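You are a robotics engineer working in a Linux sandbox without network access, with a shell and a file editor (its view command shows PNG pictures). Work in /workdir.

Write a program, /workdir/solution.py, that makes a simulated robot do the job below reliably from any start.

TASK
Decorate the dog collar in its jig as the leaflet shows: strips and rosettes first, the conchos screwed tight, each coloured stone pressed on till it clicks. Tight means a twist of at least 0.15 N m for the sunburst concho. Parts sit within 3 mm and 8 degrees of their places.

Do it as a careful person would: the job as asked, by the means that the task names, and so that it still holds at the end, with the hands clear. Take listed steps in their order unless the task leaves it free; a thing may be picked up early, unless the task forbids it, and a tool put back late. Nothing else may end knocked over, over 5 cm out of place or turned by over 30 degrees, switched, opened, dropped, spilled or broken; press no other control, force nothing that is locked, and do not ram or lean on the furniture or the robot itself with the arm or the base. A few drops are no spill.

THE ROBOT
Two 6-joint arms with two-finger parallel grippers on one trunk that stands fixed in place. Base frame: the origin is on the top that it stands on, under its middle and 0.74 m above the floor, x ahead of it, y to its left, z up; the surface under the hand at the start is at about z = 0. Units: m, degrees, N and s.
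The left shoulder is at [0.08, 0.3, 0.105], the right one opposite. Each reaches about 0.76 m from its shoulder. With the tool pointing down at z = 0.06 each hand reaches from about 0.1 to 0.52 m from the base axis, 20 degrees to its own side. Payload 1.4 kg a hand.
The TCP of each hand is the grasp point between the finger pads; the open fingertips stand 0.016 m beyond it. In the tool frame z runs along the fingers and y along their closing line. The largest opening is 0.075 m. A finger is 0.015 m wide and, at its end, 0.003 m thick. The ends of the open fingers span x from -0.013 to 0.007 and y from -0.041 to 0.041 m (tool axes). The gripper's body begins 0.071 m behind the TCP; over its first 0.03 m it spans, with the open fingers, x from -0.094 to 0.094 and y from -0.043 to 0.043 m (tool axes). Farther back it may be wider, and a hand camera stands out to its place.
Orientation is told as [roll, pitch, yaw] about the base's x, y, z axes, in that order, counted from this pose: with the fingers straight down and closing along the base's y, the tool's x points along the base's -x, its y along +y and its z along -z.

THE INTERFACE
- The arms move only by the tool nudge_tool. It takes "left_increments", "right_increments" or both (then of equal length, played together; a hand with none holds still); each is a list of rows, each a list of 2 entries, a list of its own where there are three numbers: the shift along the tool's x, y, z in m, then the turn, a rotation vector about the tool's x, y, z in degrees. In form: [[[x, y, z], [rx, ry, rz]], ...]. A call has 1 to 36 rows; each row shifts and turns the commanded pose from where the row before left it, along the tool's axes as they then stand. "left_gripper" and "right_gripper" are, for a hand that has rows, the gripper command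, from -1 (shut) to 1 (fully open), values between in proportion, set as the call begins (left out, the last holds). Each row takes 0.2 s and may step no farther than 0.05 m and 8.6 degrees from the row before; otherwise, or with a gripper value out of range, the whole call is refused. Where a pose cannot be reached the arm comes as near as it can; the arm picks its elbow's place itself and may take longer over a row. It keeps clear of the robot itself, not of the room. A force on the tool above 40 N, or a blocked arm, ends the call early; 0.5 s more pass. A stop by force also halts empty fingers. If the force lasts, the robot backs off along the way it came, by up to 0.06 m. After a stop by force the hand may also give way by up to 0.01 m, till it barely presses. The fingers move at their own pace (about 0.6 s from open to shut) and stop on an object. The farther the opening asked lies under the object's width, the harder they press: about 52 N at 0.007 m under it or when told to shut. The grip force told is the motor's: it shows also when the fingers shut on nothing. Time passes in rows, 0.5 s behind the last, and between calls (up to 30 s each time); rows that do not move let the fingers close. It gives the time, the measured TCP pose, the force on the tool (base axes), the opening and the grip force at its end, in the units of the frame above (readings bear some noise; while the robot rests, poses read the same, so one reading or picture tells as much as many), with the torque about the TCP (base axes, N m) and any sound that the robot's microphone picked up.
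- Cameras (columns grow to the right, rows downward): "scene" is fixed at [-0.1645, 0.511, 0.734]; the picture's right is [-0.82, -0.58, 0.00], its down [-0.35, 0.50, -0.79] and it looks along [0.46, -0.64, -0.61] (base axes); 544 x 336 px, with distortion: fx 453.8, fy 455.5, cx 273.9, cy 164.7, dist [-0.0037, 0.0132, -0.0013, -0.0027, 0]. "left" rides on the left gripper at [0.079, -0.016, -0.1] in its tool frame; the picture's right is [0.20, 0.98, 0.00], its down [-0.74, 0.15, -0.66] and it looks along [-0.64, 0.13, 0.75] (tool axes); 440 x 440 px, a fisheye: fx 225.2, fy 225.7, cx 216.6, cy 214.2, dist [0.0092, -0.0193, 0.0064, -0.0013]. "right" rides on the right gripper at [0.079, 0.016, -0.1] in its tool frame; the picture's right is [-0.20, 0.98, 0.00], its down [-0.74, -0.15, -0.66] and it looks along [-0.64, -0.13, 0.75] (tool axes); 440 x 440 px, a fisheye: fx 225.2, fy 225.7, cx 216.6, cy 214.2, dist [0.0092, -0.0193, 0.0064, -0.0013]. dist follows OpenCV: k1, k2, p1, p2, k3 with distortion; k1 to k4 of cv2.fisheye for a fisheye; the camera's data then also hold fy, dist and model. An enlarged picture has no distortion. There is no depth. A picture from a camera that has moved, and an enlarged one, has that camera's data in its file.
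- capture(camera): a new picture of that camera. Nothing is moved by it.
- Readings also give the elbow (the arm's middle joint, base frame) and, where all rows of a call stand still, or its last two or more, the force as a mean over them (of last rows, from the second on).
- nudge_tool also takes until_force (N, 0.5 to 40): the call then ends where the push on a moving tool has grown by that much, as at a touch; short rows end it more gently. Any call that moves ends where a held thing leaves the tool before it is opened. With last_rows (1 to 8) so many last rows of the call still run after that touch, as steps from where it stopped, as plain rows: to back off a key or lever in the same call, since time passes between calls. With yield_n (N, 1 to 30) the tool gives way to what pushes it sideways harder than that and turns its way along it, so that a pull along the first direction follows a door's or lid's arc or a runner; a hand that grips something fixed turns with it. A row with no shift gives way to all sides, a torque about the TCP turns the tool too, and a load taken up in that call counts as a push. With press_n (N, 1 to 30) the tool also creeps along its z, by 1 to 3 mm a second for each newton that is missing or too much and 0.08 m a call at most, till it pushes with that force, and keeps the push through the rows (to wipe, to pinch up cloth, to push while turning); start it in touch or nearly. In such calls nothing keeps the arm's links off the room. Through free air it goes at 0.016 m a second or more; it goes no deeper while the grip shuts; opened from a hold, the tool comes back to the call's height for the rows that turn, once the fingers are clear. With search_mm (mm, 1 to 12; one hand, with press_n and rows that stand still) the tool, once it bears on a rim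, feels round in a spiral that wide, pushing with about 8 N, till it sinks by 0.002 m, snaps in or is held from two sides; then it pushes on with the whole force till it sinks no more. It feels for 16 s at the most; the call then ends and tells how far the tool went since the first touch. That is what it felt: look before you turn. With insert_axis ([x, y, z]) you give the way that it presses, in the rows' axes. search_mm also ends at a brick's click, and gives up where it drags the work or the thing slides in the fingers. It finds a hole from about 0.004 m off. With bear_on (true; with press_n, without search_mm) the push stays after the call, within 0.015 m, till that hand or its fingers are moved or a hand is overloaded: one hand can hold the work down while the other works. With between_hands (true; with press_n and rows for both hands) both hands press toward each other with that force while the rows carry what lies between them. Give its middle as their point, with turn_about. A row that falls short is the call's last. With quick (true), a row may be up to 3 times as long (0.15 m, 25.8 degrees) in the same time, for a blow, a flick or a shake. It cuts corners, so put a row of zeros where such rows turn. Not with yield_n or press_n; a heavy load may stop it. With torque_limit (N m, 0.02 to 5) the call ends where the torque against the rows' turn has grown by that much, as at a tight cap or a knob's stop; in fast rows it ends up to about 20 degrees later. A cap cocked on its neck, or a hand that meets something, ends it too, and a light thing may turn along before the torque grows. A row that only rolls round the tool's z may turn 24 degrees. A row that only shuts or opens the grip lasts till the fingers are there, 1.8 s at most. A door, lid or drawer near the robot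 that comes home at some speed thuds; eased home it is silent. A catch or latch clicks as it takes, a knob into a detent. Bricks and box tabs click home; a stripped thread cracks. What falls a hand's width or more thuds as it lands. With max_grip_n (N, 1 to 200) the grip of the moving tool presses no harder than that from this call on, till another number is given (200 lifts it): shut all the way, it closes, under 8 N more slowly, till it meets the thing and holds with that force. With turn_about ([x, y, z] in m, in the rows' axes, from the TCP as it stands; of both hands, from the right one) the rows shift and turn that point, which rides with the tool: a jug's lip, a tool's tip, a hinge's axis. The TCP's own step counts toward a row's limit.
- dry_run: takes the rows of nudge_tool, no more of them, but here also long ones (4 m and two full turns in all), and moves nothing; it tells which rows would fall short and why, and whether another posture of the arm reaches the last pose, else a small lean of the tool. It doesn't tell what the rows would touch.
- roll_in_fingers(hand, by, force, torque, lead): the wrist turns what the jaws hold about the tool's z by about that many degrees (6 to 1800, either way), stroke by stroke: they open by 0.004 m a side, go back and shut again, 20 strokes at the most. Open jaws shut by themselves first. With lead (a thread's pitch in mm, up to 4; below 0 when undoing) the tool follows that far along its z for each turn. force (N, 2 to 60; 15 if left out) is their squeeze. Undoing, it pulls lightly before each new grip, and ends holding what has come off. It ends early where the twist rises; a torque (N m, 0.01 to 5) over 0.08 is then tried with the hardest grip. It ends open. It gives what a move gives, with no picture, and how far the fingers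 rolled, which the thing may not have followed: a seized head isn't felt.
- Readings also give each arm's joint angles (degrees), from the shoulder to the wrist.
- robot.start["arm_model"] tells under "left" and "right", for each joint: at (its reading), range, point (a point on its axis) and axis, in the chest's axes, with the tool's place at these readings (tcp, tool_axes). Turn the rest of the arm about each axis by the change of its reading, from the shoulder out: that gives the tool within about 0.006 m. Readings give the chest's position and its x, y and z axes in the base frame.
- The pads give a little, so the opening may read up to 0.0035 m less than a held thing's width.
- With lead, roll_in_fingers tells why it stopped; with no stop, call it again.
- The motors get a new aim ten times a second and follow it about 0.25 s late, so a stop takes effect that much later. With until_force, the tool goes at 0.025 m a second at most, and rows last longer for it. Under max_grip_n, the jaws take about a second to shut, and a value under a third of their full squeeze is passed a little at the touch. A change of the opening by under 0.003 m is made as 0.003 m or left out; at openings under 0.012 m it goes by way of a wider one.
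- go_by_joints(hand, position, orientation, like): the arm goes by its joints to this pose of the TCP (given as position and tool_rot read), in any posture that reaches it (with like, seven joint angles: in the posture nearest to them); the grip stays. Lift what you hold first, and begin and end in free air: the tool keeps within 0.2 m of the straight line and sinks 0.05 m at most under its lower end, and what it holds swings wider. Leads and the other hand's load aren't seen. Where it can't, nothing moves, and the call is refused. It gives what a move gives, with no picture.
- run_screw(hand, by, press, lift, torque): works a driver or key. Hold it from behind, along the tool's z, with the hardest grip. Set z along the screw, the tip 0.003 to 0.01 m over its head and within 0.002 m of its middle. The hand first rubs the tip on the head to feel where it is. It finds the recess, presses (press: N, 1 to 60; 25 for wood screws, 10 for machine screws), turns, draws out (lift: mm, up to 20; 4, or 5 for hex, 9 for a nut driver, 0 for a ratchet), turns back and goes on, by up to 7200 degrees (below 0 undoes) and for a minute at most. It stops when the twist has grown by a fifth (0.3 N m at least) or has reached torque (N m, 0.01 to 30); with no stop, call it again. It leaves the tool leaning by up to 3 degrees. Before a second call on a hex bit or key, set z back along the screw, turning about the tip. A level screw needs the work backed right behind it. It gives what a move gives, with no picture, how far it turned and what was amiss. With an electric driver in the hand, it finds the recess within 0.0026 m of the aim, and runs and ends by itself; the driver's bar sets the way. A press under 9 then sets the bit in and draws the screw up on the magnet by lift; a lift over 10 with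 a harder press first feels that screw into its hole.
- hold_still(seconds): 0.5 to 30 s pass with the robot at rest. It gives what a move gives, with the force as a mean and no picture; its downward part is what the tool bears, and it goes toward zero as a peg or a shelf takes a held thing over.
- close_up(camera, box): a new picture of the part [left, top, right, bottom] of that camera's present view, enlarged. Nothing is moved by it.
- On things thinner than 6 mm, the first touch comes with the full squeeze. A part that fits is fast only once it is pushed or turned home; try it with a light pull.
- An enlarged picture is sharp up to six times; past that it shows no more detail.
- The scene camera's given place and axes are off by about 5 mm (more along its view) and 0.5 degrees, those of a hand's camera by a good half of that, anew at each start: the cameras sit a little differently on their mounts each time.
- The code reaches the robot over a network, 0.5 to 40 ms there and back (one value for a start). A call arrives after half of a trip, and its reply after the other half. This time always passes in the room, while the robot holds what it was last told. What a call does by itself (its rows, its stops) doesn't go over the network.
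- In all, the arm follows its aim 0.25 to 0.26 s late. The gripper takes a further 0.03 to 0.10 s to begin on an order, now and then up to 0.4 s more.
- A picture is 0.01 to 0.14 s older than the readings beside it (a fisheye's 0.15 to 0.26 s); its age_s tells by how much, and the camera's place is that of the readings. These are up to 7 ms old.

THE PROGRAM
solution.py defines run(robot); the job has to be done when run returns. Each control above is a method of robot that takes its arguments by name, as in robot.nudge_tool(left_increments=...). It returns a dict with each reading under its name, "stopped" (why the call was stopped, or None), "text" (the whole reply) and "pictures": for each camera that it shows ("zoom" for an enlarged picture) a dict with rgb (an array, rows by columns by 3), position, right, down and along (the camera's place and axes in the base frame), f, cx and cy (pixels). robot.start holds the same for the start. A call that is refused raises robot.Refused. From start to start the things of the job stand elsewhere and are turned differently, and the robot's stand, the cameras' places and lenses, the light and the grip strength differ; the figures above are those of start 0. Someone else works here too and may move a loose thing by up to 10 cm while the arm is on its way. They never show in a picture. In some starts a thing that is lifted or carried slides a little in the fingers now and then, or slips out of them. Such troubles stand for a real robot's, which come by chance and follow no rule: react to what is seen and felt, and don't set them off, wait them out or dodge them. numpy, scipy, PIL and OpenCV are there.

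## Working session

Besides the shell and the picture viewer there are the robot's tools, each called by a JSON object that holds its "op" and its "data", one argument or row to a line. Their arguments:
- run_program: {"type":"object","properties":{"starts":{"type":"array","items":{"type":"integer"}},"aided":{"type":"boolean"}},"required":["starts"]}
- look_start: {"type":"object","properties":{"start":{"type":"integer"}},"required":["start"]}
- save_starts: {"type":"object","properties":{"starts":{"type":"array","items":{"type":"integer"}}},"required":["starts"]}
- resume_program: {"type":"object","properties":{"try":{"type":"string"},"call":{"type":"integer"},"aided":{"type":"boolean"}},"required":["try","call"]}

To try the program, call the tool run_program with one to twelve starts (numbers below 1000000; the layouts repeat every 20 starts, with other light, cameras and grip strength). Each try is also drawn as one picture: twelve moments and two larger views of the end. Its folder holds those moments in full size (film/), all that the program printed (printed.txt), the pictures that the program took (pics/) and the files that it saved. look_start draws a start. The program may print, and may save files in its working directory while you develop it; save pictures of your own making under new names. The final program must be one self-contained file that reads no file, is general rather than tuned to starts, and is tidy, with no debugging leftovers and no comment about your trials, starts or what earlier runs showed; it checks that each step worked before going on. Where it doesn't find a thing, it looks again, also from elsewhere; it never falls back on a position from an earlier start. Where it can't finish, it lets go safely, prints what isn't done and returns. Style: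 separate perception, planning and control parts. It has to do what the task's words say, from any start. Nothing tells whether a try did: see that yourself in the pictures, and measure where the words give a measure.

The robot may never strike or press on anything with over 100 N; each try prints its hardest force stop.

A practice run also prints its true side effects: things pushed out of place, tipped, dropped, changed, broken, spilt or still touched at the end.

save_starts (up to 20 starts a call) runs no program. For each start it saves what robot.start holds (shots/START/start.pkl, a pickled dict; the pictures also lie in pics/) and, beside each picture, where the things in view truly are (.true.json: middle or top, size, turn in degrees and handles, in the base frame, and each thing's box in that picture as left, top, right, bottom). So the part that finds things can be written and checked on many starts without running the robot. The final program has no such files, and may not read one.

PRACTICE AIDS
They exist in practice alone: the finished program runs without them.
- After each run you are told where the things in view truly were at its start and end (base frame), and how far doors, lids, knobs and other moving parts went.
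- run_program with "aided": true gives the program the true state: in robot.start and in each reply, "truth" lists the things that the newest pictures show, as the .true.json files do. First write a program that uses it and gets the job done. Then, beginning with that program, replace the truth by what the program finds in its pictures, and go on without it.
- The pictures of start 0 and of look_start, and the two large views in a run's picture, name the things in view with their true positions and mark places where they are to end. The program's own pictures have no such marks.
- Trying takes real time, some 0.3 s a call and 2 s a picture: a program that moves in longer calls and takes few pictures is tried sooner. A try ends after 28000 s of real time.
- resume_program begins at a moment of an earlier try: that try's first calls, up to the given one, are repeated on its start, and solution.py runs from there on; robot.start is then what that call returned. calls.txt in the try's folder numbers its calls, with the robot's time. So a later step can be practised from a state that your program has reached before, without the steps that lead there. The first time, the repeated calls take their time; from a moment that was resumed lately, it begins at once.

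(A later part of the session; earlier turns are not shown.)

```bash
cd /workdir && cat src/g_job.py; cat dev/trace.py
```

```text
class Job:
    """Does the leaflet's steps in their order, one hand at a time."""

    PASSES, STROKES, PLAIN_TO_SEE = 14, 30, 0.35
    SQUEEZE = {"strip": 15, "rosette": 15, "concho": 25, "stone": 200}
    # Where, in millimetres along the tool's x and y, a hole tries for its pin in turn.
    DIPS = ((0, 0), (0, 0), (0.9, 0), (-0.9, 0), (0, 0.8), (0, -0.8), (1.7, 0), (-1.7, 0))
    # The twist, as it reads with the wrist's friction, that tells of a concho's bearing on
    # its rosette, and the twist that it is tightened to.
    SNUG, TIGHT = 0.13, 0.33

    def __init__(self, robot):
        self.robot = robot
        bench = self.find_bench()
        self.hands = [Hand(robot, name, bench) for name in HANDS]
        self.scene = Scene(inverse(bench))
        self.planner = Planner(self.scene, self.hands)
        self.rounds, self.doubted, self.abandoned = 0, None, []

    @property
    def hand(self):
        return self.planner.working

    def find_bench(self):
        """Seeks the jig with the scene camera and, if need be, from above with each hand's."""
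        def sought(reply, camera):
            picture = Picture(reply["pictures"][camera])
            return find_bench(Look([picture], picture.stated_pose))

        robot = self.robot
        found = [sought(robot.start, "scene")]
        for hand in HANDS:
            if max(score for _, score in found) < self.PLAIN_TO_SEE:
                x, y, z = robot.start[hand + "_position"]
                robot.go_by_joints(hand=hand, position=[0.25, y / 2, 0.15], orientation=[0, -3, 0])
                found += [sought(robot.capture(camera=name), name) for name in (hand, "scene")]
                robot.go_by_joints(hand=hand, position=[x - 0.03, y, z], orientation=[0, 0, 0])
        bench, score = max(found, key=lambda pair: pair[1])
        if score < 0.25:
            raise Hopeless("the jig isn't in view")
        return bench

    # ---- moving and looking

    def go(self, hand, tool):
        """Takes the hand to the pose, after the other one has made way."""
        if self.hand is not hand:
            self.go(self.hand, self.planner.parking(self.hand))
        self.planner.working = hand
        route = self.planner.route(hand, tool)
        if route is None or not hand.travel(*route):
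            self.planner.balked.append((hand, tool))
            raise Trouble(f"the {hand.name} hand didn't get to its goal")

    def look(self, close_up=None):
        return self.hand.look(self.scene.landmarks, close_up)

    def take_in(self, look, sure=None):
        self.scene.update(look, partial(self.hand.enlarge, look), sure)

    def survey(self):
        """Shows each hand's camera the bench and its own fingers, and finds the parts."""
        views = list(self.planner.views(0))
        for hand in self.hands:
            with suppress(Trouble, self.robot.Refused):
                hand.jump(shifted(hand.tool, [-0.03, 0, 0]))
            fingers = []
            for view in [view for owner, view in views if owner is hand]:
                with suppress(Trouble):
                    self.go(hand, view)
                look = self.look()
                fingers.append(hand.finger_pictures())
                if look.fit:
                    self.take_in(look)
            mount = fit_mount(fingers, hand.opening, hand.model.mount)
            if mount is not None:
                hand.model.mount = mount
            self.look()

    def search(self, seat):
        """Looks over the table till a part for the seat is found; gives a grasp at it."""
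        def way_to(option):
            hand, view = option
            return np.linalg.norm((view - self.hand.tool)[:2, 3]) + (hand is not self.hand)

        for _ in range(3):
            self.rounds += 1
            views = list(self.planner.views(self.rounds))
            while views:
                views.sort(key=way_to)
                self.go(*views.pop(0))
                self.take_in(self.look())
                grasp = self.planner.grasp(seat)
                if grasp:
                    return grasp
        raise Hopeless(f"no {seat.shape.colour} {seat.shape.name} was found within reach")

    # ---- taking a part and putting it down

    def approach(self, seat):
        """Brings a hand over a part for the seat that it sees there; gives the grasp."""
        seen = None
        for tries in range(8):
            inertia = 3.0 * (tries - 1) if seen else 0.0
            grasp = self.planner.grasp(seat, inertia) or self.search(seat)
            if grasp.part is seen and self.planner.is_over(grasp, 35 * DEG):
                return grasp
            self.go(grasp.hand, shifted(grasp.tool, 0.025 * UP))
            self.hand.set_opening(grasp.opening)
            look = self.look(grasp.part.close_up)
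            seen = grasp.part if self.scene.refresh(look, grasp.part) else None
            self.take_in(look, seen)
        raise Trouble(f"no {seat.shape.name} stayed in sight")

    def take(self, grasp):
        """Shuts the fingers on the part, which they hover over."""
        hand, part = grasp.hand, grasp.part
        self.scene.missed.append((Part(part.shape, part.frame), hand, grasp.tool))
        if abs(hand.opening - grasp.opening) > 2 * MM:
            hand.set_opening(grasp.opening)
        tips = apply(grasp.tool, Gripper.skin(grasp.opening))[:, 2].min()
        hand.settle(shifted(grasp.tool, (min(part.solid.top - tips, 14 * MM) + 3 * MM) * UP))
        before = part.frame
        if not self.scene.refresh(self.look(part.close_up), part):
            raise Trouble(f"the {part.shape.name} is no longer under the hand")
        moved = part.middle - Part(part.shape, before).middle
        tipped = angle_between(part.frame[:3, 2], before[:3, 2])
        if np.linalg.norm(moved) > 4 * MM or tipped > (12 if part.tilt < 60 * DEG else 20) * DEG:
            raise Trouble(f"the {part.shape.name} doesn't lie as it seemed to")
        round_part = part.shape.name != "strip"
        tool = shifted(before @ inverse(grasp.grip), moved) if round_part else grasp.tool
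        short = hand.lower(shifted(tool, -0.3 * MM * UP))
        if short > part.shape.WAIST + 1 * MM:
            raise Trouble(f"the fingers didn't get down beside the {part.shape.name}")
        hand.shut(self.SQUEEZE[part.shape.name])
        if not hand.has(part.shape, grasp.grip):
            raise Trouble(f"the fingers missed the {part.shape.name}")
        self.scene.loose.remove(part)
        # The pads draw the part in a little; fingers that stayed short stand on its floor.
        drawn = shifted(part.frame, max(1 * MM, short - 1 * MM) * UP)
        hand.held = between_pads(Part(part.shape, inverse(hand.tool) @ drawn))

    def check_held(self, look):
        """Finds the part in the fingers anew, as it may have slid."""
        hand = self.hand
        from_hand = Look(look.pictures, hand.model.mount, hand.blockers(), UP @ hand.tool[:3, :3])
        held = hand.has(hand.held.shape, hand.held.frame) and find_held(from_hand, hand.held)
        if not held:
            raise Trouble(f"the {hand.held.shape.name} isn't in the fingers as it was")
        hand.held.frame = held.frame

    def let_go(self, shape):
        """Opens the fingers a little wider than the part, and lifts them clear of it."""
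        self.hand.held = None
        self.scene.missed.pop()
        self.hand.set_opening(max(2 * shape.RADIUS + Planner.SPARE, self.hand.opening))
        self.hand.rise(0.027)

    def release(self):
        """Leaves the held part where it is, and looks at how it lies."""
        part = self.hand.carried
        self.scene.loose.append(part)
        self.let_go(part.shape)
        look = self.look(part.close_up)
        self.take_in(look, part if self.scene.refresh(look, part) else None)

    def put_down(self, seat):
        """Sets the held part on a free place from which it can be taken for the seat."""
        hand = self.hand
        tool = self.planner.resting_place(hand, seat)
        if tool is None:
            raise Trouble(f"there is no free place for the {hand.held.shape.name}")
        floor = (Part(hand.held.shape, tool @ hand.held.frame)).solid.corners[:, 2].min()
        self.go(hand, shifted(tool, 0.015 * UP))
        look = self.look(hand.carried.close_up)
        with suppress(Trouble):
            self.check_held(look)
        lowest = Part(hand.held.shape, tool @ hand.held.frame).solid.corners[:, 2].min()
        hand.lower(shifted(tool, (floor - lowest - 0.3 * MM) * UP))
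        self.release()

    # ---- setting a part on its seat

    def sight(self, seat):
        """Finds the collar and the held part anew; gives the look and the part's place on it."""
        part = self.hand.carried
        look = self.look((part.middle - 5 * MM * UP, max(part.shape.SPAN + 8 * MM, 0.033)))
        self.check_held(look)
        self.scene.find_collar(look, seat.y)
        return look, apply(inverse(self.scene.collar_pose), self.hand.carried.frame[:3, 3])

    def held_yaw(self, seat):
        """The yaw of the held part on the seat; a strip's or rosette's is squared to it."""
        yaw = yaw_of(inverse(self.scene.seated(seat).frame) @ self.hand.carried.frame)
        return yaw if seat.base else yaw - wrapped(yaw, seat.shape.period)

    def holding(self, seat, height):
        return self.planner.holding(self.hand.held.frame, seat, self.held_yaw(seat), height)

    def thread(self, seat, yaw):
        """Lowers the held part onto the seat's pin."""
        hand = self.hand
        self.go(hand, self.planner.holding(hand.held.frame, seat, yaw, seat.entry + 0.015))
        look, _ = self.sight(seat)
        if seat.base and not self.scene.find_on(look, seat.base):
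            self.doubted = seat.base
            raise Trouble(f"{seat.base} isn't seen in its place")
        other = self.scene.find_on(look, seat) if seat.shape.name in ("concho", "stone") else None
        if other:
            self.scene.note(other)
            raise Trouble(f"a {seat.shape.name} is on the pin already")
        depth = seat.threaded + (-1.2 if seat.base else 0.3) * MM
        for aside in self.DIPS:
            hand.settle(self.holding(seat, seat.entry + 2.5 * MM))
            self.sight(seat)
            hand.glide(self.holding(seat, depth) @ pose(np.r_[aside, 0] * MM))
            _, place = self.sight(seat)
            off_pin = np.hypot(place[0], place[1] - seat.y) / (2.2 * MM)
            proud = max(0.0, place[2] - seat.threaded) / (0.55 * (seat.entry - seat.threaded))
            if np.hypot(off_pin, proud) < 1:
                return
            hand.glide(shifted(hand.tool, (seat.entry + 2.5 * MM - place[2]) * UP))
            if self.planner.seating(hand, seat) is None:
                break
        raise Trouble(f"the {seat.shape.name} didn't find its pin")

    def snap(self, seat):
        """Presses the held stone home, harder and harder till it clicks."""
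        hand = self.hand
        hand.glide(self.holding(seat, seat.height))
        hand.press((15, 22, 30), lambda: hand.clicked)

    def stroke(self, seat, sweep, height, snug):
        """Turns the held concho clockwise to the end of the sweep; gives the twist reached.

        The nearer its height is to the seat's, the more often the twist is read.
        """
        hand, grip = self.hand, self.hand.held.frame
        yaw = np.mean(sweep) + wrapped(self.held_yaw(seat) - np.mean(sweep))
        twist, firm = 0.0, False
        stride = (120 if height > seat.height + 0.9 * MM else 15) * DEG
        while sweep[1] + 1 * DEG < yaw < sweep[0] + 20 * DEG and twist < self.TIGHT:
            if snug and not firm:
                hand.shut(200)
                firm = True
            step = min(yaw - sweep[1], 4 * DEG if snug else stride)
            turns = np.linspace(yaw, yaw - step, max(4, int(step / (5 * DEG)) + 2))
            hand.follow([self.planner.holding(grip, seat, turn, height - 0.7 * MM)
                         for turn in turns])
            yaw, twist = yaw - step, hand.twist
            snug = twist > self.SNUG
        hand.play([hand.joints] * 2)
        return twist

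    def regrip(self, seat, sweep):
        """Lets go of the concho and takes it again where the sweep begins; gives its height."""
        hand, grip = self.hand, self.planner.usual_grip(seat.shape)
        hand.held = None
        hand.set_opening(2 * seat.shape.RADIUS + 10 * MM)
        middle = self.planner.holding(grip, seat, np.mean(sweep), seat.height)
        yaw = np.mean(sweep) + wrapped(tool_yaw(hand.tool) - tool_yaw(middle))
        clear = hand.tool[2, 3] - middle[2, 3] + seat.height + 5 * MM
        turns = np.linspace(yaw, sweep[0], int(abs(yaw - sweep[0]) / (7 * DEG)) + 3)
        hand.follow([self.planner.holding(grip, seat, turn, clear) for turn in turns])
        part = self.inspect(seat)
        if part is None:
            raise Trouble("the concho isn't seen on its post")
        height = apply(inverse(self.scene.collar_pose), part.frame[:3, 3])[2]
        hand.settle(self.planner.holding(grip, seat, sweep[0], height), tries=1)
        hand.shut(self.SQUEEZE["concho"])
        if not hand.has(seat.shape, grip):
            raise Trouble("the fingers missed the concho on its post")
        hand.held = Part(seat.shape, grip)
        return height

    def screw(self, seat):
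        """Screws the held concho down, stroke by stroke; tells whether it came tight."""
        hand = self.hand
        first, sweep = (self.planner.sweep(hand, grip, seat, at_seat=True)
                        for grip in (hand.held.frame, self.planner.usual_grip(seat.shape)))
        height = apply(inverse(self.scene.collar_pose), hand.carried.frame[:3, 3])[2]
        twist = self.stroke(seat, first, min(height, seat.height + 2 * MM), False) if first else 0.0
        for _ in range(self.STROKES if sweep else 0):
            if twist < self.TIGHT:
                twist = self.stroke(seat, sweep, self.regrip(seat, sweep), twist > self.SNUG)
        return twist >= self.TIGHT

    def inspect(self, seat):
        """Looks at the seat; gives the part that is on its pin, or None."""
        look = self.look((self.scene.seated(seat).middle, max(seat.shape.SPAN + 10 * MM, 0.033)))
        self.scene.find_collar(look, seat.y)
        return self.scene.find_on(look, seat)

    def fasten(self, seat):
        """Takes the part that is held on its pin home, lets go, and checks that it sits."""
        hand, name = self.hand, seat.shape.name
        tight = name != "concho"
        with suppress(Trouble, self.robot.Refused):
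            if name == "concho":
                tight = self.screw(seat)
            elif name == "stone":
                self.snap(seat)
        self.let_go(seat.shape)
        part = self.inspect(seat)
        low = part and (inverse(self.scene.seated(seat).frame) @ part.frame)[2, 3] < 1.5 * MM
        if not (hand.clicked if name == "stone" else tight and low):
            self.scene.note(Part(seat.shape, (part or self.scene.seated(seat)).frame))
            raise Trouble(f"the {name} doesn't sit yet")
        self.scene.filled.append(seat)
        hand.heard = ""

    # ---- the whole

    def work_on(self, seat):
        """Takes a part for the seat and either fastens it there or sets it down more handily."""
        grasp = self.approach(seat)
        hand, part = grasp.hand, grasp.part
        self.take(grasp)
        suits = seat.takes(part.shape)
        if not (suits and seat.base and self.scene.is_on(part, seat)):
            hand.rise(0.021)
            hand.heard = ""
            yaw = self.planner.seating(hand, seat) if suits else None
            if yaw is None:
                return self.put_down(seat)
            self.thread(seat, yaw)
            handicaps = {other: self.planner.handicap(other, seat) for other in self.hands}
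            if handicaps[hand] > min(handicaps.values()) + 6:
                return self.release()
        return self.fasten(seat)

    def recover(self, seat):
        """Frees the hand after a trouble, and looks at what has become of things."""
        hand = self.hand
        hand.play([hand.aim] * 5)
        if hand.held and not hand.has(hand.held.shape, hand.held.frame):
            hand.held = None
        if not hand.held:
            hand.set_opening(max(hand.opening + 5 * MM, 0.02))
        if hand.tool[2, 3] < Planner.CRUISE:
            hand.rise(0.027)
        clear = self.planner.reachable(hand, shifted(hand.tool, 5 * MM * UP))
        with suppress(Trouble, self.robot.Refused):
            hand.jump(hand.tool if clear is None else clear)
        if hand.held:
            self.put_down(seat)
        else:
            self.take_in(self.look())
        if self.doubted:
            self.verify(self.doubted)

    def verify(self, seat):
        """Looks at a filled seat with empty fingers, and reopens it if its part is gone."""
        above = self.planner.holding(np.eye(4), seat, 0.0, 0.06)[:3, 3]
        for aside in (0.0, 0.015, -0.015):
            view = pose(above + [0.02, aside, 0], self.hand.tool[:3, :3])
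            view = self.planner.reachable(self.hand, view)
            if view is not None:
                self.go(self.hand, view)
                if self.inspect(seat):
                    self.doubted = None
                    return
        self.doubted = None
        self.scene.filled.remove(seat)

    def abandon(self, seat):
        """Leaves a stone's seat as it is, as no later step needs it."""
        if seat.shape.name != "stone":
            raise Hopeless(f"{seat} couldn't be fitted")
        self.scene.loose = [part for part in self.scene.loose if not self.scene.is_on(part, seat)]
        self.scene.filled.append(seat)
        self.abandoned.append(seat)

    def work(self):
        """Fills the seats in their order, with a limited number of passes for each."""
        passes, troubled = dict.fromkeys(self.scene.seats, 0), False
        self.survey()
        while self.scene.open_seats:
            seat = self.scene.open_seats[0]
            passes[seat] += 1
            if passes[seat] > self.PASSES:
                self.abandon(seat)
                continue
            try:
                if troubled:
                    self.recover(seat)
                troubled = False
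                self.work_on(self.scene.open_seats[0])
            except (Trouble, ValueError, self.robot.Refused) as trouble:
                print(f"{seat}: {trouble}; trying again")
                troubled = True

    def wind_up(self):
        """Sets down what is still held, and takes the hand clear of the bench."""
        for seat in (self.scene.open_seats + self.abandoned)[:1]:
            with suppress(Trouble, self.robot.Refused):
                self.recover(seat)
        with suppress(Trouble, self.robot.Refused):
            self.go(self.hand, self.planner.parking(self.hand))


def run(robot):
    job = None
    try:
        job = Job(robot)
        job.work()
    except Exception as reason:
        # Whatever has ended the work, the hands still have to let go and get clear.
        print(f"Giving up: {reason}.")
    if job:
        job.wind_up()
    undone = job.abandoned + job.scene.open_seats if job else leaflet_steps()
    print("Not done: " + "; ".join(map(str, undone)) if undone else "The collar is decorated.")

# ---- dev trace
import pickle as _pickle, time as _time, traceback as _tb
np.set_printoptions(suppress=True,linewidth=220,precision=1,floatmode='fixed')
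_best_fit,_cheapest,_fit_edges,_find_held=best_fit,cheapest,fit_edges,find_held; _FITS=[]
def best_fit(*a):
    r=_best_fit(*a); identify.fit=Scene.find_on_fit=r[1]; _FITS.append(r); del _FITS[:-3]; return r
def cheapest(*a):
    r=_cheapest(*a); Planner.last_cost=r[0]; return r
def fit_edges(*a):
    r=fit_mount.fit=_fit_edges(*a); return r
def find_held(look,held):
    _FITS.clear(); r=_find_held(look,held); find_held.info=[]
    for name,(p,f) in zip(('firm','slid'),_FITS): find_held.info+=[name,f.support,twist_of(p.frame@inverse(held.frame),held.middle)]
    return r
_U=np.array([MM]*3+[DEG]*3); _LOG=open('verbose.txt','w'); _PK=open('looks.pkl','wb'); _S={'n':0,'t':0,'truth':None,'job':None}
_TIMES={}; _T0=_time.time(); Job.PASSES=9
def say(*a): _LOG.write(' '.join(map(str,(_S['n'],)+a))+'\n'); _LOG.flush()
class _Rec:
    def __init__(s,robot): s.robot=robot; s.Refused=robot.Refused; s.start=robot.start
    def __getattr__(s,n):
        def f(**k):
            t0=_time.time()
            try: r=getattr(s.robot,n)(**k)
            except s.Refused as e: say('REFUSED',n,str(e)[:200]); raise
            _S['n']+=1; c=_TIMES.setdefault(n,[0,0,0]); c[0]+=1; c[1]+=_time.time()-t0; c[2]+=r.get('time',_S['t'])-_S['t']; _S['t']=r.get('time',_S['t'])
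            if r.get('truth') is not None: _S['truth']=r['truth']
            if r.get('heard'): say('HEARD',r['heard'])
            if r.get('stopped'): say('STOPPED',r['stopped'],r['text'][:300])
            return r
        return f
def _wrap(owner,name,after):
    old=getattr(owner,name)
    def new(*a,**k):
        t=_time.time(); r=old(*a,**k); _S['dt']=_time.time()-t; after(r,*a,**k); return r
    setattr(owner,name,new)
def _d(T): return '%s %s'%(T[:3,3]/MM,np.round(Rotation.from_matrix(T[:3,:3]@TOOL_DOWN).as_euler('ZYX',degrees=True)).astype(int))
def _p(p): return p and '%s %s %s t%.0f'%(p.shape.colour,p.shape.name,p.frame[:3,3]/MM,p.tilt/DEG)
def _save(tag,h,l):
    pics=[dict(p.__dict__,rgb=cv2.imencode('.jpg',p.rgb.astype(np.uint8),[1,96])[1]) for p in l.pictures]; sc=_S['job'].scene
    _pickle.dump(dict(n=_S['n'],tag=tag,h=h.name,q=h.joints,pics=pics,camera=l.camera,mount=h.model.mount,opening=h.opening,held=h.held and (h.held.shape.name,h.held.shape.colour,h.held.frame),truth=_S['truth'],collar=sc.collar_pose,filled=len(sc.filled)),_PK); _PK.flush()
_look=Hand.look
def _look2(h,*a):
    P=h.tool; l=_look(h,*a); say('  look',h.name[0],'FAIL' if not l.fit else '%s %.2f'%(difference(h.tool,P)/_U,l.fit.support)); _save('look',h,l); return l
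Hand.look=_look2
_wrap(Hand,'enlarge',lambda l,h,*a:_save('enlarge',h,l))
def _state(tag): return lambda r,h,T,*a,**k: say(' ',tag,difference(h.tool,T)/_U,'F',np.array(h.reply[h.name+'_force']),'q',np.round((h.joints-h.aim)/DEG*100).astype(int).tolist(),np.round(h.bias/DEG*100).astype(int).tolist())
for _n in('settle','glide'): _wrap(Hand,_n,_state(_n))
_wrap(Hand,'travel',lambda r,h,*T,**k: say('  travel',h.name[0],len(T),_d(T[-1]),'err',difference(h.tool,T[-1])[:3]/MM))
_wrap(Hand,'jump',lambda r,h,T: say('  JUMP',h.name[0],difference(h.tool,T)[:3]/MM))
_wrap(Hand,'shut',lambda r,h,f: say('  shut',f,h.opening,h.reply[h.name+'_gripper_force']))
_wrap(Planner,'grasp',lambda g,P,seat,*a: say('GRASP',seat.shape.name,seat.y,g and (g.hand.name,_p(g.part),_d(g.tool),round(g.opening,4),round(float(P.last_cost),1)),'%.1fs'%_S['dt']))
_wrap(Planner,'resting_place',lambda T,P,h,seat: say('REST',T is not None and _d(T),P.last_cost,'%.1fs'%_S['dt']))
_wrap(Scene,'discover',lambda p,s,l,kind,place,yaw: say('  discover',kind,place[:2]/MM,_p(p),'%.2f'%identify.fit.score))
_wrap(Scene,'refresh',lambda ok,s,l,p: say('  refresh',ok,_p(p)))
_wrap(Scene,'find_collar',lambda sup,s,l,y: say('  collar',twist_of(s.collar_pose,np.array([0,y,Collar.TOP]))/_U,'%.2f'%sup))
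_wrap(Scene,'find_on',lambda p,s,l,seat: say('  on',seat.shape.name,p and twist_of(inverse(s.seated(seat).frame)@p.frame,np.zeros(3))/_U,'%.2f'%s.find_on_fit.support))
_wrap(Job,'check_held',lambda r,j,l: say('  held',*[x/_U if isinstance(x,np.ndarray) else round(x,2) if isinstance(x,float) else x for x in find_held.info],j.hand.held.frame[:3,3]/MM))
_wrap(Job,'sight',lambda r,j,seat: say('  PART at',(r[1]-[0,seat.y,0])/MM,'tilt %.1f'%(j.hand.carried.tilt/DEG)))
_wrap(Job,'survey',lambda r,j: say('SURVEY',len(j.scene.loose)))
_wrap(Job,'fasten',lambda r,j,seat: say('DONE',seat,'t=%.0f real=%.0f'%(_S['t'],_time.time()-_T0)))
_TW=[]
_wrap(Hand,'follow',lambda r,h,T: _TW.append(round(100*h.twist)))
def _stroke(r,j,seat,sweep,height,snug): say('  stroke h=%.1f'%(height/MM),round((sweep[0]-sweep[1])/DEG),_TW,j.hand.opening); _TW.clear()
_wrap(Job,'stroke',_stroke)
_init=Job.__init__
def _init2(j,robot): _S['job']=j; _init(j,robot)
Job.__init__=_init2
def print(*a,_p=print):
    say('PRINT',*a)
    if 'trying again' not in str(a[0]): _p(*[str(x)[:400] for x in a])
_Trouble=Trouble.__init__
def _tr(s,*a): _Trouble(s,*a); say('TROUBLE',*a)
Trouble.__init__=_tr
_run=run
def run(robot):
    t=_time.time()
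    try: _run(_Rec(robot))
    except Exception: print('CRASH',_tb.format_exc()[-250:]); say(_tb.format_exc())
    say('TIMES',{k:np.round(v).astype(int).tolist() for k,v in _TIMES.items()},'cpu',round(_time.process_time()))
    print('calls',_S['n'],'sim',_S['t'],'real %.0f'%(_time.time()-t))
```

```bash
cd /workdir && cat src/d_parts.py
```

```text
# --------------------------------------------------------------------------------------
# Finding the parts
# --------------------------------------------------------------------------------------

@dataclass(eq=False)
class Part:
    """A part and its pose."""

    shape: object
    frame: np.ndarray

    @property
    def middle(self):
        return apply(self.frame, self.shape.HEIGHT / 2 * UP)

    @property
    def tilt(self):
        return angle_between(self.frame[:3, 2], UP)

    @property
    def solid(self):
        return self.shape.solid.moved(self.frame)

    @property
    def close_up(self):
        """The ball that an enlarged picture of the part has to show."""
        return self.middle, self.shape.SPAN + 12 * MM

    @property
    def spine(self):
        """Points of its underside along its length, no nearer its ends than its sides."""
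        half = [0, self.shape.SPAN - self.shape.RADIUS, 0]
        return apply(self.frame, np.outer(np.linspace(-1, 1, 21), half))

    def local(self, eye, up):
        return apply(inverse(self.frame), eye), up @ self.frame[:3, :3]

    def edges(self, eye, up):
        return self.shape.edges(*self.local(eye, up)).moved(self.frame)


def name_colours(features, names):
    """For each pixel's features, the index of the nearest of these colours of the palette."""
    palette = colour_features([PALETTE[name] for name in names])
    return np.linalg.norm((features[..., None, :] - palette) * [0.45, 1, 0.6], axis=-1).argmin(-1)


class TopView:
    """The wide picture of a look laid flat on the table, with each cell's colour named."""

    SPACING, LEVEL, RANGE, LOWEST_EYE = 2 * MM, 12 * MM, 0.34, 0.09
    GRID = level_grid((-0.22, 0.32), (-0.45, 0.37), SPACING, LEVEL)
    GROUND = colour_features(Bench.paint(GRID))
    # For each kind of part: its colours, half the width and length of the patch that they
    # fill, and the least score of such a patch.
    PATCHES = {"strip": (["black"], 10 * MM, 40 * MM, 0.45),
               "rosette": (["red", "teal"], 15 * MM, 15 * MM, 0.55),
               "concho": (["silver", "white"], 11 * MM, 11 * MM, 0.5),
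               "stone": (["red", "blue", "white", "silver", "brass"], 6 * MM, 6 * MM, 0.3)}

    def __init__(self, look, base):
        self.look, picture = look, look.pictures[0]
        self.shown = self.shows(self.GRID) & ~self.robot(base)
        view = colour_features(picture.sample(picture.project(look.local(self.GRID))))
        view -= np.median((view - self.GROUND)[self.shown], axis=0)
        self.colours = np.array(list(PALETTE))[name_colours(view, PALETTE)]
        pale = np.isin(self.colours, ["white", "silver"]) & self.shown
        striking = np.isin(self.colours, ["red", "blue", "teal", "black"])
        self.free = self.shown & (striking | (self.stands_out(view) & ~self.fittings()
                                              & ~(pale & self.sheets(pale))))

    def robot(self, base):
        """The cells that the robot stands on, and those behind it."""
        x, y, _ = np.moveaxis(apply(inverse(base), self.GRID), -1, 0)
        feet = (x < 0.112) & (np.abs(np.abs(y) - 0.3) < 0.12)
        return (x < 0.03) | (np.hypot(x, y) < 0.07) | feet

    def shows(self, points):
        look, picture = self.look, self.look.pictures[0]
        shown = (picture.shows(picture.project(look.local(points)))
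                 & (np.linalg.norm(points - look.eye, axis=-1) < self.RANGE))
        shown[shown] = ~look.hidden(points[shown], 3 * MM)
        return shown

    def fittings(self):
        """The cells that show the jig's rim, the buckle, a pin or a post."""
        strap = (Bench.TROUGH[0], (-0.24, Bench.BUCKLE[1][0]))
        fixed = within(self.GRID, Bench.JIG, 4 * MM) & ~within(self.GRID, strap, -3 * MM)
        for y in Collar.PINS + Collar.POSTS:
            ray = np.array([0, y, 0.019]) - self.look.eye
            cell = self.look.eye + ray * (self.LEVEL - self.look.eye[2]) / ray[2]
            fixed |= np.linalg.norm(self.GRID - cell, axis=-1) < 7 * MM
        return fixed

    def sheets(self, pale):
        """The pale areas that are too wide for a part: the leaflet, or a glare."""
        share = cv2.blur((pale | ~self.shown).astype(np.float32), (19, 19))
        return cv2.dilate(((share > 0.8) & pale).astype(np.uint8), np.ones((25, 25))) > 0

    def stands_out(self, view):
        """The cells that differ from the ground about them more than shade and glare do."""
        excess = np.clip(128 + 40 * (view - self.GROUND), 0, 255).astype(np.uint8)
        nearest = distance_transform_edt(~self.shown, return_distances=False, return_indices=True)
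        ground = cv2.medianBlur(excess[tuple(nearest)], 25)
        return np.linalg.norm((excess / 40 - ground / 40) * [0.7, 1, 0.7], axis=-1) > 0.3

    def cover(self, part):
        """Leaves out the cells that show a known part."""
        near = ((np.linalg.norm(self.GRID - part.middle, axis=-1) < part.shape.SPAN + 0.04)
                & np.isin(self.colours, self.PATCHES[part.shape.name][0]))
        self.free[near] &= ~part.solid.hides(self.look.eye, 2 * self.GRID[near] - self.look.eye,
                                             2 * MM)

    def blobs(self):
        """The patches that could be parts, the largest kind first: kind, place and yaw."""
        def mean(mask, kernel):
            return cv2.filter2D(mask.astype(np.float32), -1, kernel / np.float32(kernel.sum()),
                                borderType=cv2.BORDER_CONSTANT)

        def from_line(offsets, half, yaw):
            offsets = np.abs(offsets @ rotation(yaw * UP))
            return np.hypot(offsets[..., 0], np.maximum(offsets[..., 1] - half, 0))

        found = []
        for kind, (colours, width, length, least) in self.PATCHES.items():
            coloured = np.isin(self.colours, colours) & self.free
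            span = (-length - 14 * MM, length + 15 * MM)
            cells, scores = level_grid(span, span, self.SPACING, 0), []
            yaws = np.arange(-90, 90, 10) * DEG if length > width else [0.0]
            for yaw in yaws:
                outside = from_line(cells, length - width, yaw) - width
                inside, around = outside < 0.1 * MM, np.abs(outside - 8.5 * MM) < 2 * MM
                clutter = mean(coloured, around) / np.maximum(mean(self.shown, around), 0.1)
                scores.append((mean(coloured, inside) - 1.5 * clutter)
                              * (mean(self.shown, inside) > 0.9))
            score, best = np.max(scores, axis=0), np.argmax(scores, axis=0)
            while score.max() > least:
                at = np.unravel_index(score.argmax(), score.shape)
                place, yaw = self.GRID[at], yaws[best[at]]
                for _ in range(3):
                    patch = from_line(self.GRID - place, length - width, yaw) < width + 6 * MM
                    place = self.GRID[patch & coloured].mean(0)
                found.append((kind, place, yaw))
                score[from_line(self.GRID - place, 2 * (length - width), yaw) < 2.4 * width] = 0
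                score[at] = 0
                self.free &= ~patch
        return found


def colour_at(look, points, names):
    """Which of the named colours the sharpest picture shows at these points; the last if none."""
    seen = np.array(list(PALETTE))[name_colours(look.features(points), PALETTE)]
    best = max(names[:-1], key=lambda name: (seen == name).sum())
    return best if (seen == best).mean() > 0.15 else names[-1]


def is_brass(look, points):
    _, warmth, redness = np.median(look.features(points), axis=0)
    return warmth > 0.55 and redness < 0.6


def is_fluted(look, part):
    """Whether a concho's wall, if it shines, shows the stripes that no plain bright edge has."""
    wall = part.shape.lit_wall(*part.local(look.eye, look.up))
    if len(wall) < 8:
        return True
    left, middle, right = (look.features(apply(part.frame, wall @ rotation(turn * DEG * UP)))[:, 0]
                           for turn in (-8, 0, 8))
    return np.median(np.abs(left + right - 2 * middle)) > 0.07


def face_fits(look, part):
    """Whether the part turns a face to the camera that bears it out: a stone's by its colour."""
    rise = unit(apply(inverse(part.frame), look.eye))[2]
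    if part.shape.name == "concho":
        return abs(rise) > 0.55 or is_fluted(look, part)
    if part.shape.name != "stone":
        return abs(rise) > 0.25
    if rise < -0.4:
        return is_brass(look, apply(part.frame, circle(1.2 * MM, 0.0, 12)))
    dome = apply(part.frame, circle(3 * MM, 11.5 * MM, 24))
    return rise < 0.2 or (colour_at(look, dome, Stone.COLOURS) == part.shape.colour
                          and not is_brass(look, dome))


def fit_part(look, part, covariance, reaches):
    """The part as the look shows it, sought from its given pose, and the fit."""
    fit = fit_edges([look], partial(part.edges, up=look.up), part.middle, covariance,
                    np.array(reaches) * MM)
    return Part(part.shape, fit.motion @ part.frame), fit


def best_fit(look, parts, covariance, reaches):
    """The best of the fits from these poses, and from where a repeating pattern may mislead."""
    def best_of(starts, steps, reaches):
        return max((fit_part(look, Part(shape, start.frame @ step), covariance, reaches)
                    for start, step in product(starts, steps)),
                   key=lambda found: found[1].score * (1.0 if face_fits(look, found[0]) else 0.5))

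    shape = parts[0].shape
    shares = (0, -1 / 3, 1 / 3) if 0 < shape.period < np.pi else (0,)
    part, fit = best_of(parts, [pose(axes=rotation(share * shape.period * UP)) for share in shares],
                        reaches)
    if shape.name == "strip":
        slides = [pose([0, count * STITCH, 0]) for count in range(-4, 5)]
        return best_of([part], slides, reaches[-4:])
    return part, fit


def identify(look, kind, place, yaw):
    """The part of that kind near the place, however it lies; None if there is none."""
    disc = place + np.vstack([circle(radius * MM, 0, 3 * radius) for radius in range(1, 8)])
    shape = {"strip": Strip, "concho": Concho,
             "rosette": lambda: Rosette(colour_at(look, disc, ("red", "teal"))),
             "stone": lambda: Stone(colour_at(look, disc, Stone.COLOURS))}[kind]()

    def starts(tilts, shifts, swings=(0,)):
        turns = [rotation((yaw + swing * DEG) * UP) @ rotation(tilt * DEG * axis)
                 for swing in swings for tilt, count in tilts
                 for axis in circle(1.0, 0.0, count, np.pi / 2)]
        return [Part(shape, pose(place + shift, turn) @ pose(-shape.HEIGHT / 2 * UP))
                for turn, shift in product(turns, shifts)]

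    middle = [np.zeros(3)]
    if kind == "strip":
        shifts = np.outer([0, -6, 6, -14, 14], rotation(yaw * UP)[:, 1]) * MM
        rounds = [starts([(0, 1)], shifts[:3]), starts([(0, 1), (10, 4), (32, 2)], shifts),
                  starts([(0, 1), (10, 4), (24, 2)], shifts[:3], (-8, 8)),
                  starts([(52, 2), (72, 2), (89, 2)], shifts[:3])]
    else:
        tilts = {"stone": [(35, 6), (90, 10), (145, 6), (180, 1)], "rosette": [(20, 4), (50, 6)],
                 "concho": [(30, 6), (65, 8), (90, 12), (115, 8), (150, 4), (180, 1)]}[kind]
        rounds = [starts([(0, 1)], middle),
                  starts([(0, 1)], circle(3 * MM, 0, 4)) + starts(tilts, middle)]
    doubt, best = spread(4 * MM, [8 * DEG, 8 * DEG, 12 * DEG]), []
    for parts in rounds:
        part, fit = best_fit(look, best + parts, doubt, (5, 3.5, 2.5, 1.5, 1, 0.6, 0.4))
        best = [part]
        if fit.support > 0.78 and face_fits(look, part):
            break
    return part if fit.score > 0.42 and face_fits(look, part) else None


def farther_by_size(look, part):
    """How much farther from the camera the part seems by its size in the picture."""
    sized, fit = fit_part(look, part, spread(2 * MM, 0.3 * DEG), (1.5, 1, 0.6, 0.4, 0.3))
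    return (sized.middle - part.middle) @ unit(part.middle - look.eye) * (fit.support > 0.3)


def along_sight(look, part, farther):
    return Part(part.shape, shifted(part.frame, farther * unit(part.middle - look.eye)))


def find_held(look, held):
    """The part in the fingers anew; the look and the part's pose are in the tool's frame.

    A stone's outline tells little of its tilt and depth. The tilt is kept unless it has
    slid; the depth comes from its size and from its lying midway between the pads.
    """
    stone, sight = held.shape.name == "stone", unit(held.middle - look.eye)
    doubt, fine = spread(0.8 * MM, [1.5 * DEG, 2 * DEG, 3 * DEG]), (1, 0.6, 0.4, 0.3)
    if stone:
        doubt, fine = spread(1.5 * MM, 0.5 * DEG), (1, 0.8, 0.8)
        doubt[:3, :3] -= 0.999 * (1.5 * MM) ** 2 * np.outer(sight, sight)
    found, fit = best_fit(look, [held], doubt, (3, 2, *fine))
    if fit.support < 0.55 or np.linalg.norm(found.middle - held.middle) > 2 * MM:
        slides = [motion(np.array([x * MM, 0, z * MM, 0, turn, 0]), held.middle)
                  for x, z, turn in product((0, -4, 4), (0, 3), (0, -0.3, 0.3))]
        starts = [Part(held.shape, slide @ held.frame) for slide in slides]
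        doubt = spread([1.5 * MM, 0.7 * MM, 2 * MM], [1.5 * DEG, 10 * DEG, 3 * DEG])
        slid, other = best_fit(look, starts, doubt, (4, 2.5, 1.5, *fine))
        plain_to_see = (np.linalg.norm(np.cross(slid.middle - held.middle, sight)) > 1 * MM
                        or angle_between(slid.frame[:3, 2], held.frame[:3, 2]) > 7 * DEG)
        if other.support > fit.support + 0.1 and (plain_to_see or not stone):
            found, fit = slid, other
    if stone:
        cues = [farther_by_size(look, found), -found.middle[1] / unit(found.middle - look.eye)[1]]
        found = along_sight(look, found, 0.7 * np.clip(cues, -4 * MM, 4 * MM).mean())
    return found if fit.support > 0.3 else None


class Scene:
    """What is known to lie where: the loose parts, the collar and its filled seats.

    missed lists the grasps that didn't end with a release: the part, the hand and its pose.
    """

    TABLE = Hull.box((-1, 1), (-1, 1), 0.0)
    ALIKE = {"stone": ["concho"], "concho": ["stone"]}

    def __init__(self, base):
        self.base, self.seats = base, leaflet_steps()
        self.bench, self.collar = Bench(), Collar()
        self.collar_pose = np.eye(4)
        self.loose, self.filled, self.missed = [], [], []

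    @property
    def open_seats(self):
        return [seat for seat in self.seats if seat not in self.filled]

    def seated(self, seat):
        return Part(seat.shape, self.collar_pose @ seat.frame)

    def is_on(self, part, seat):
        """Whether the part sits over the seat's pin, at whatever depth."""
        offset = inverse(self.seated(seat).frame) @ part.frame
        askew = part.shape.name == "strip" and abs(wrapped(yaw_of(offset), np.pi)) > 4 * DEG
        return (np.linalg.norm(offset[:2, 3]) < 2.2 * MM and part.tilt < 10 * DEG and not askew
                and part.frame[2, 3] < seat.entry - 0.5 * MM)

    def has_room(self, part):
        """Whether the part can lie there: its middle is inside no floor and no fastened part."""
        solids = self.floors() + [placed.solid for placed in self.placed()]
        return all(solid.distance(part.middle[None])[0] > -1 * MM for solid in solids)

    def misses(self, part):
        """The hands and poses whose grasps failed at such a part about where it lies."""
        return [(hand, tool) for other, hand, tool in self.missed
                if other.shape.name == part.shape.name
                and np.linalg.norm(other.middle - part.middle) < 0.025]

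    def next_for(self, seat):
        """The loose parts of which one is to be taken next for the seat.

        First come those in its way, then one that is on its pin, then any that may suit it.
        """
        solid = self.seated(seat).solid
        suiting = [part for part in self.loose if seat.takes(part.shape)
                   or part.shape.name == seat.shape.name == "stone" and part.tilt > 100 * DEG]
        begun = [part for part in suiting if self.is_on(part, seat)]
        in_the_way = [part for part in self.loose
                      if part not in begun and len(self.misses(part)) < 4
                      and solid.distance(part.spine).min() < part.shape.RADIUS + 12 * MM]
        return in_the_way or begun or suiting

    def note(self, part):
        """Takes the part for a loose one, instead of any like it that was thought to lie there."""
        self.loose = [other for other in self.loose if other.shape.name != part.shape.name
                      or np.linalg.norm(other.middle - part.middle) > part.shape.RADIUS] + [part]
        return part

    def placed(self):
        return [self.seated(seat) for seat in self.filled]

    def floors(self):
        return [self.TABLE] + self.bench.floors

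    def solids(self, without=None):
        spikes = self.bench.spikes + [pin.solid.moved(self.collar_pose) for pin in self.collar.pins]
        return self.floors() + spikes + [part.solid for part in self.loose + self.placed()
                                         if part is not without]

    def on_collar(self, edges, eye, covers):
        """Edges of the collar at their place on the bench, but for those that seats' parts hide."""
        edges = edges.moved(self.collar_pose)
        for seat in covers:
            edges = edges[~self.seated(seat).solid.hides(eye, edges.points, 0.2 * MM)]
        return edges

    def landmarks(self, eye):
        """The bench's edges, and the pins as near their usual places as the collar must be."""
        along = self.collar_pose[1, 3]
        pins = self.on_collar(self.collar.pin_edges(eye), eye, self.filled)
        return self.bench.edges(eye) + pins.moved(pose([0, np.clip(along, -MM, MM) - along, 0]))

    def find_collar(self, look, y):
        """Notes how the collar, which is loose in the jig, lies about y.

        Its stitches repeat, so the pins and the parts on them tell first which is which.
        """
        eye, known = look.eye, self.collar_pose
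        near = [seat for seat in self.filled if abs(seat.y - y) < 0.11]
        stitches = self.collar.stitches[np.abs(self.collar.stitches.points[:, 1] - y) < 0.05]
        stitches = self.on_collar(stitches, eye, near)
        pins = self.on_collar(self.collar.pin_edges(eye), eye, self.filled)
        outlines = [self.on_collar(seat.shape.outline(apply(inverse(seat.frame), eye))
                                   .moved(seat.frame), eye, near[index + 1:])
                    for index, seat in enumerate(near) if seat.shape.name != "rosette"]
        marks = Edges.join([pins, stitches[np.abs(stitches.along[:, 1]) > 0.5], *outlines])

        def fit_from(start, edges, shift, reaches):
            fit = fit_edges([look], lambda _: edges.moved(start), np.array([0, y, Collar.TOP]),
                            spread(shift, 0.4 * DEG), np.array(reaches) * MM)
            return fit.support, fit.motion @ start

        _, rough = max((fit_from(start, marks, [1 * MM, 2 * MM, 1 * MM], (3, 2, 1.2, 0.8, 0.6))
                        for start in (np.eye(4), inverse(known))), key=lambda tried: tried[0])
        support, fine = max((fit_from(shifted(rough, [0, phase * MM, 0]), stitches + pins, 0.7 * MM,
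                                      (1, 0.6, 0.4, 0.3, 0.2)) for phase in (0, -1.3, 1.3)),
                            key=lambda tried: tried[0])
        if support > 0.3:
            self.collar_pose = fine @ known
        return support

    def find_on(self, look, seat):
        """The part that the look shows on the seat's pin, or None."""
        part, doubt = self.seated(seat), spread([seat.shape.PLAY, seat.shape.PLAY, 2 * MM], 2 * DEG)
        starts = [Part(part.shape, shifted(part.frame, rise * UP)) for rise in (0, 3 * MM)]
        part, fit = best_fit(look, starts, doubt, (3, 2, 1, 0.5, 0.3, 0.2))
        return part if fit.support > 0.42 and self.is_on(part, seat) else None

    def find_threaded(self, look, part):
        """A concho or stone that was left on its pin, as the look shows it there; else None."""
        for seat in self.open_seats:
            if seat.base and seat.shape.name == part.shape.name and self.is_on(part, seat):
                self.find_collar(look, seat.y)
                found = self.find_on(look, seat)
                return found and Part(part.shape, found.frame)
        return None

    def rest(self, look, part):
        """The part, moved along the line of sight onto the thing that it lies on."""
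        shape = part.shape
        rise = np.hypot(shape.RADIUS * part.frame[2, 0], shape.SPAN * part.frame[2, 1])
        flat = part.tilt < np.pi / 2 and rise < 1.5 * MM
        if flat:
            upright = rotation_vector(turn_onto(part.frame[:3, 2], UP))
            part = Part(shape, motion(np.r_[0, 0, 0, upright], part.middle) @ part.frame)
        corners = part.solid.corners
        core = np.vstack([part.middle + 0.7 * (corners - part.middle), part.middle])
        lowest = corners[corners[:, 2].argmin()]
        feet = part.spine if flat else lowest[None]
        ray = (part.middle - look.eye) / (part.middle - look.eye)[2]

        def misfit(solid):
            shift = ray * (solid.top - lowest[2])
            afloat = max(0.0, solid.distance(feet + shift).min())
            sunk = max(0.0, *(-floor.distance(core + shift).min() for floor in self.floors()))
            return 2 * afloat + 2 * sunk + 0.3 * abs(shift[2])

        under = min(self.solids(), key=misfit)
        if misfit(under) > 4 * MM:
            return part
        part = Part(shape, shifted(part.frame, ray * (under.top - lowest[2])))
        tilt = 0.2 * DEG if flat else 2 * DEG
        doubt = spread([1.5 * MM, 1.5 * MM, 0.05 * MM], [tilt, tilt, 3 * DEG])
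        part = fit_part(look, part, doubt, (1.5, 0.8, 0.5, 0.3, 0.2))[0]
        if flat and Bench.height(part.middle, 0.03) == 0:
            # Away from the bench's edges the camera's height is less sure.
            farther = farther_by_size(look, part)
            part = along_sight(look, part, farther - np.clip(farther, -2.2 * MM, 1.5 * MM))
        return part

    def discover(self, look, kind, place, yaw):
        """Notes the part that the look's last picture shows at the place, if there is one."""
        tries = [(look, name) for name in (kind, *self.ALIKE.get(kind, ()))]
        beside_jig = within(place, Bench.JIG, 0.025) and not within(place, Bench.JIG, -5 * MM)
        if kind == "stone" and beside_jig:
            jig = Hull.box(*Bench.JIG), inverse(look.camera)
            tries.insert(1, (Look(look.pictures, look.camera, look.blockers + [jig]), kind))
        for view, name in tries:
            part = identify(view, name, place, yaw)
            part = part and self.rest(view, part)
            if part and self.has_room(part):
                return self.note(part)
        return None

    def refresh(self, look, part):
        """Finds a loose part anew in a look that enlarges it; forgets it if it is gone."""
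        self.loose.remove(part)
        doubt = spread(3 * MM, 5 * DEG)
        found, fit = best_fit(look, [part], doubt, (4, 2.5, 1.5, 1, 0.6, 0.4, 0.3))
        found = self.find_threaded(look, part) or (
            fit.support > 0.7 and face_fits(look, found) and self.rest(look, found))
        if not (found and self.has_room(found)):
            found = self.discover(look, part.shape.name, part.middle, yaw_of(part.frame))
            if found is None or found.shape.name != part.shape.name:
                return False
            self.loose.remove(found)
        part.shape, part.frame = found.shape, found.frame
        self.loose.append(part)
        return True

    def update(self, look, enlarge, sure=None):
        """Takes in a wide picture; enlarge(point, radius) adds a closer one to the look."""
        if look.eye[2] < TopView.LOWEST_EYE:
            return
        view = TopView(look, self.base)
        for part in self.placed():
            view.cover(part)
        blobs = view.blobs()
        beyond = np.array([2 * place - look.eye for _, place, _ in blobs]).reshape(-1, 3)
        for part in [part for part in self.loose if part is not sure]:
            missing = not part.solid.hides(look.eye, beyond, 1 * MM).any()
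            if part in self.loose and missing and view.shows(part.solid.corners).all():
                self.refresh(enlarge(*part.close_up), part)
        for (kind, place, yaw), far in zip(blobs, beyond):
            if not any(part.solid.hides(look.eye, far[None], 3 * MM)[0] for part in self.loose):
                self.discover(enlarge(place, 0.065 if kind == "strip" else 0.03), kind, place, yaw)
```

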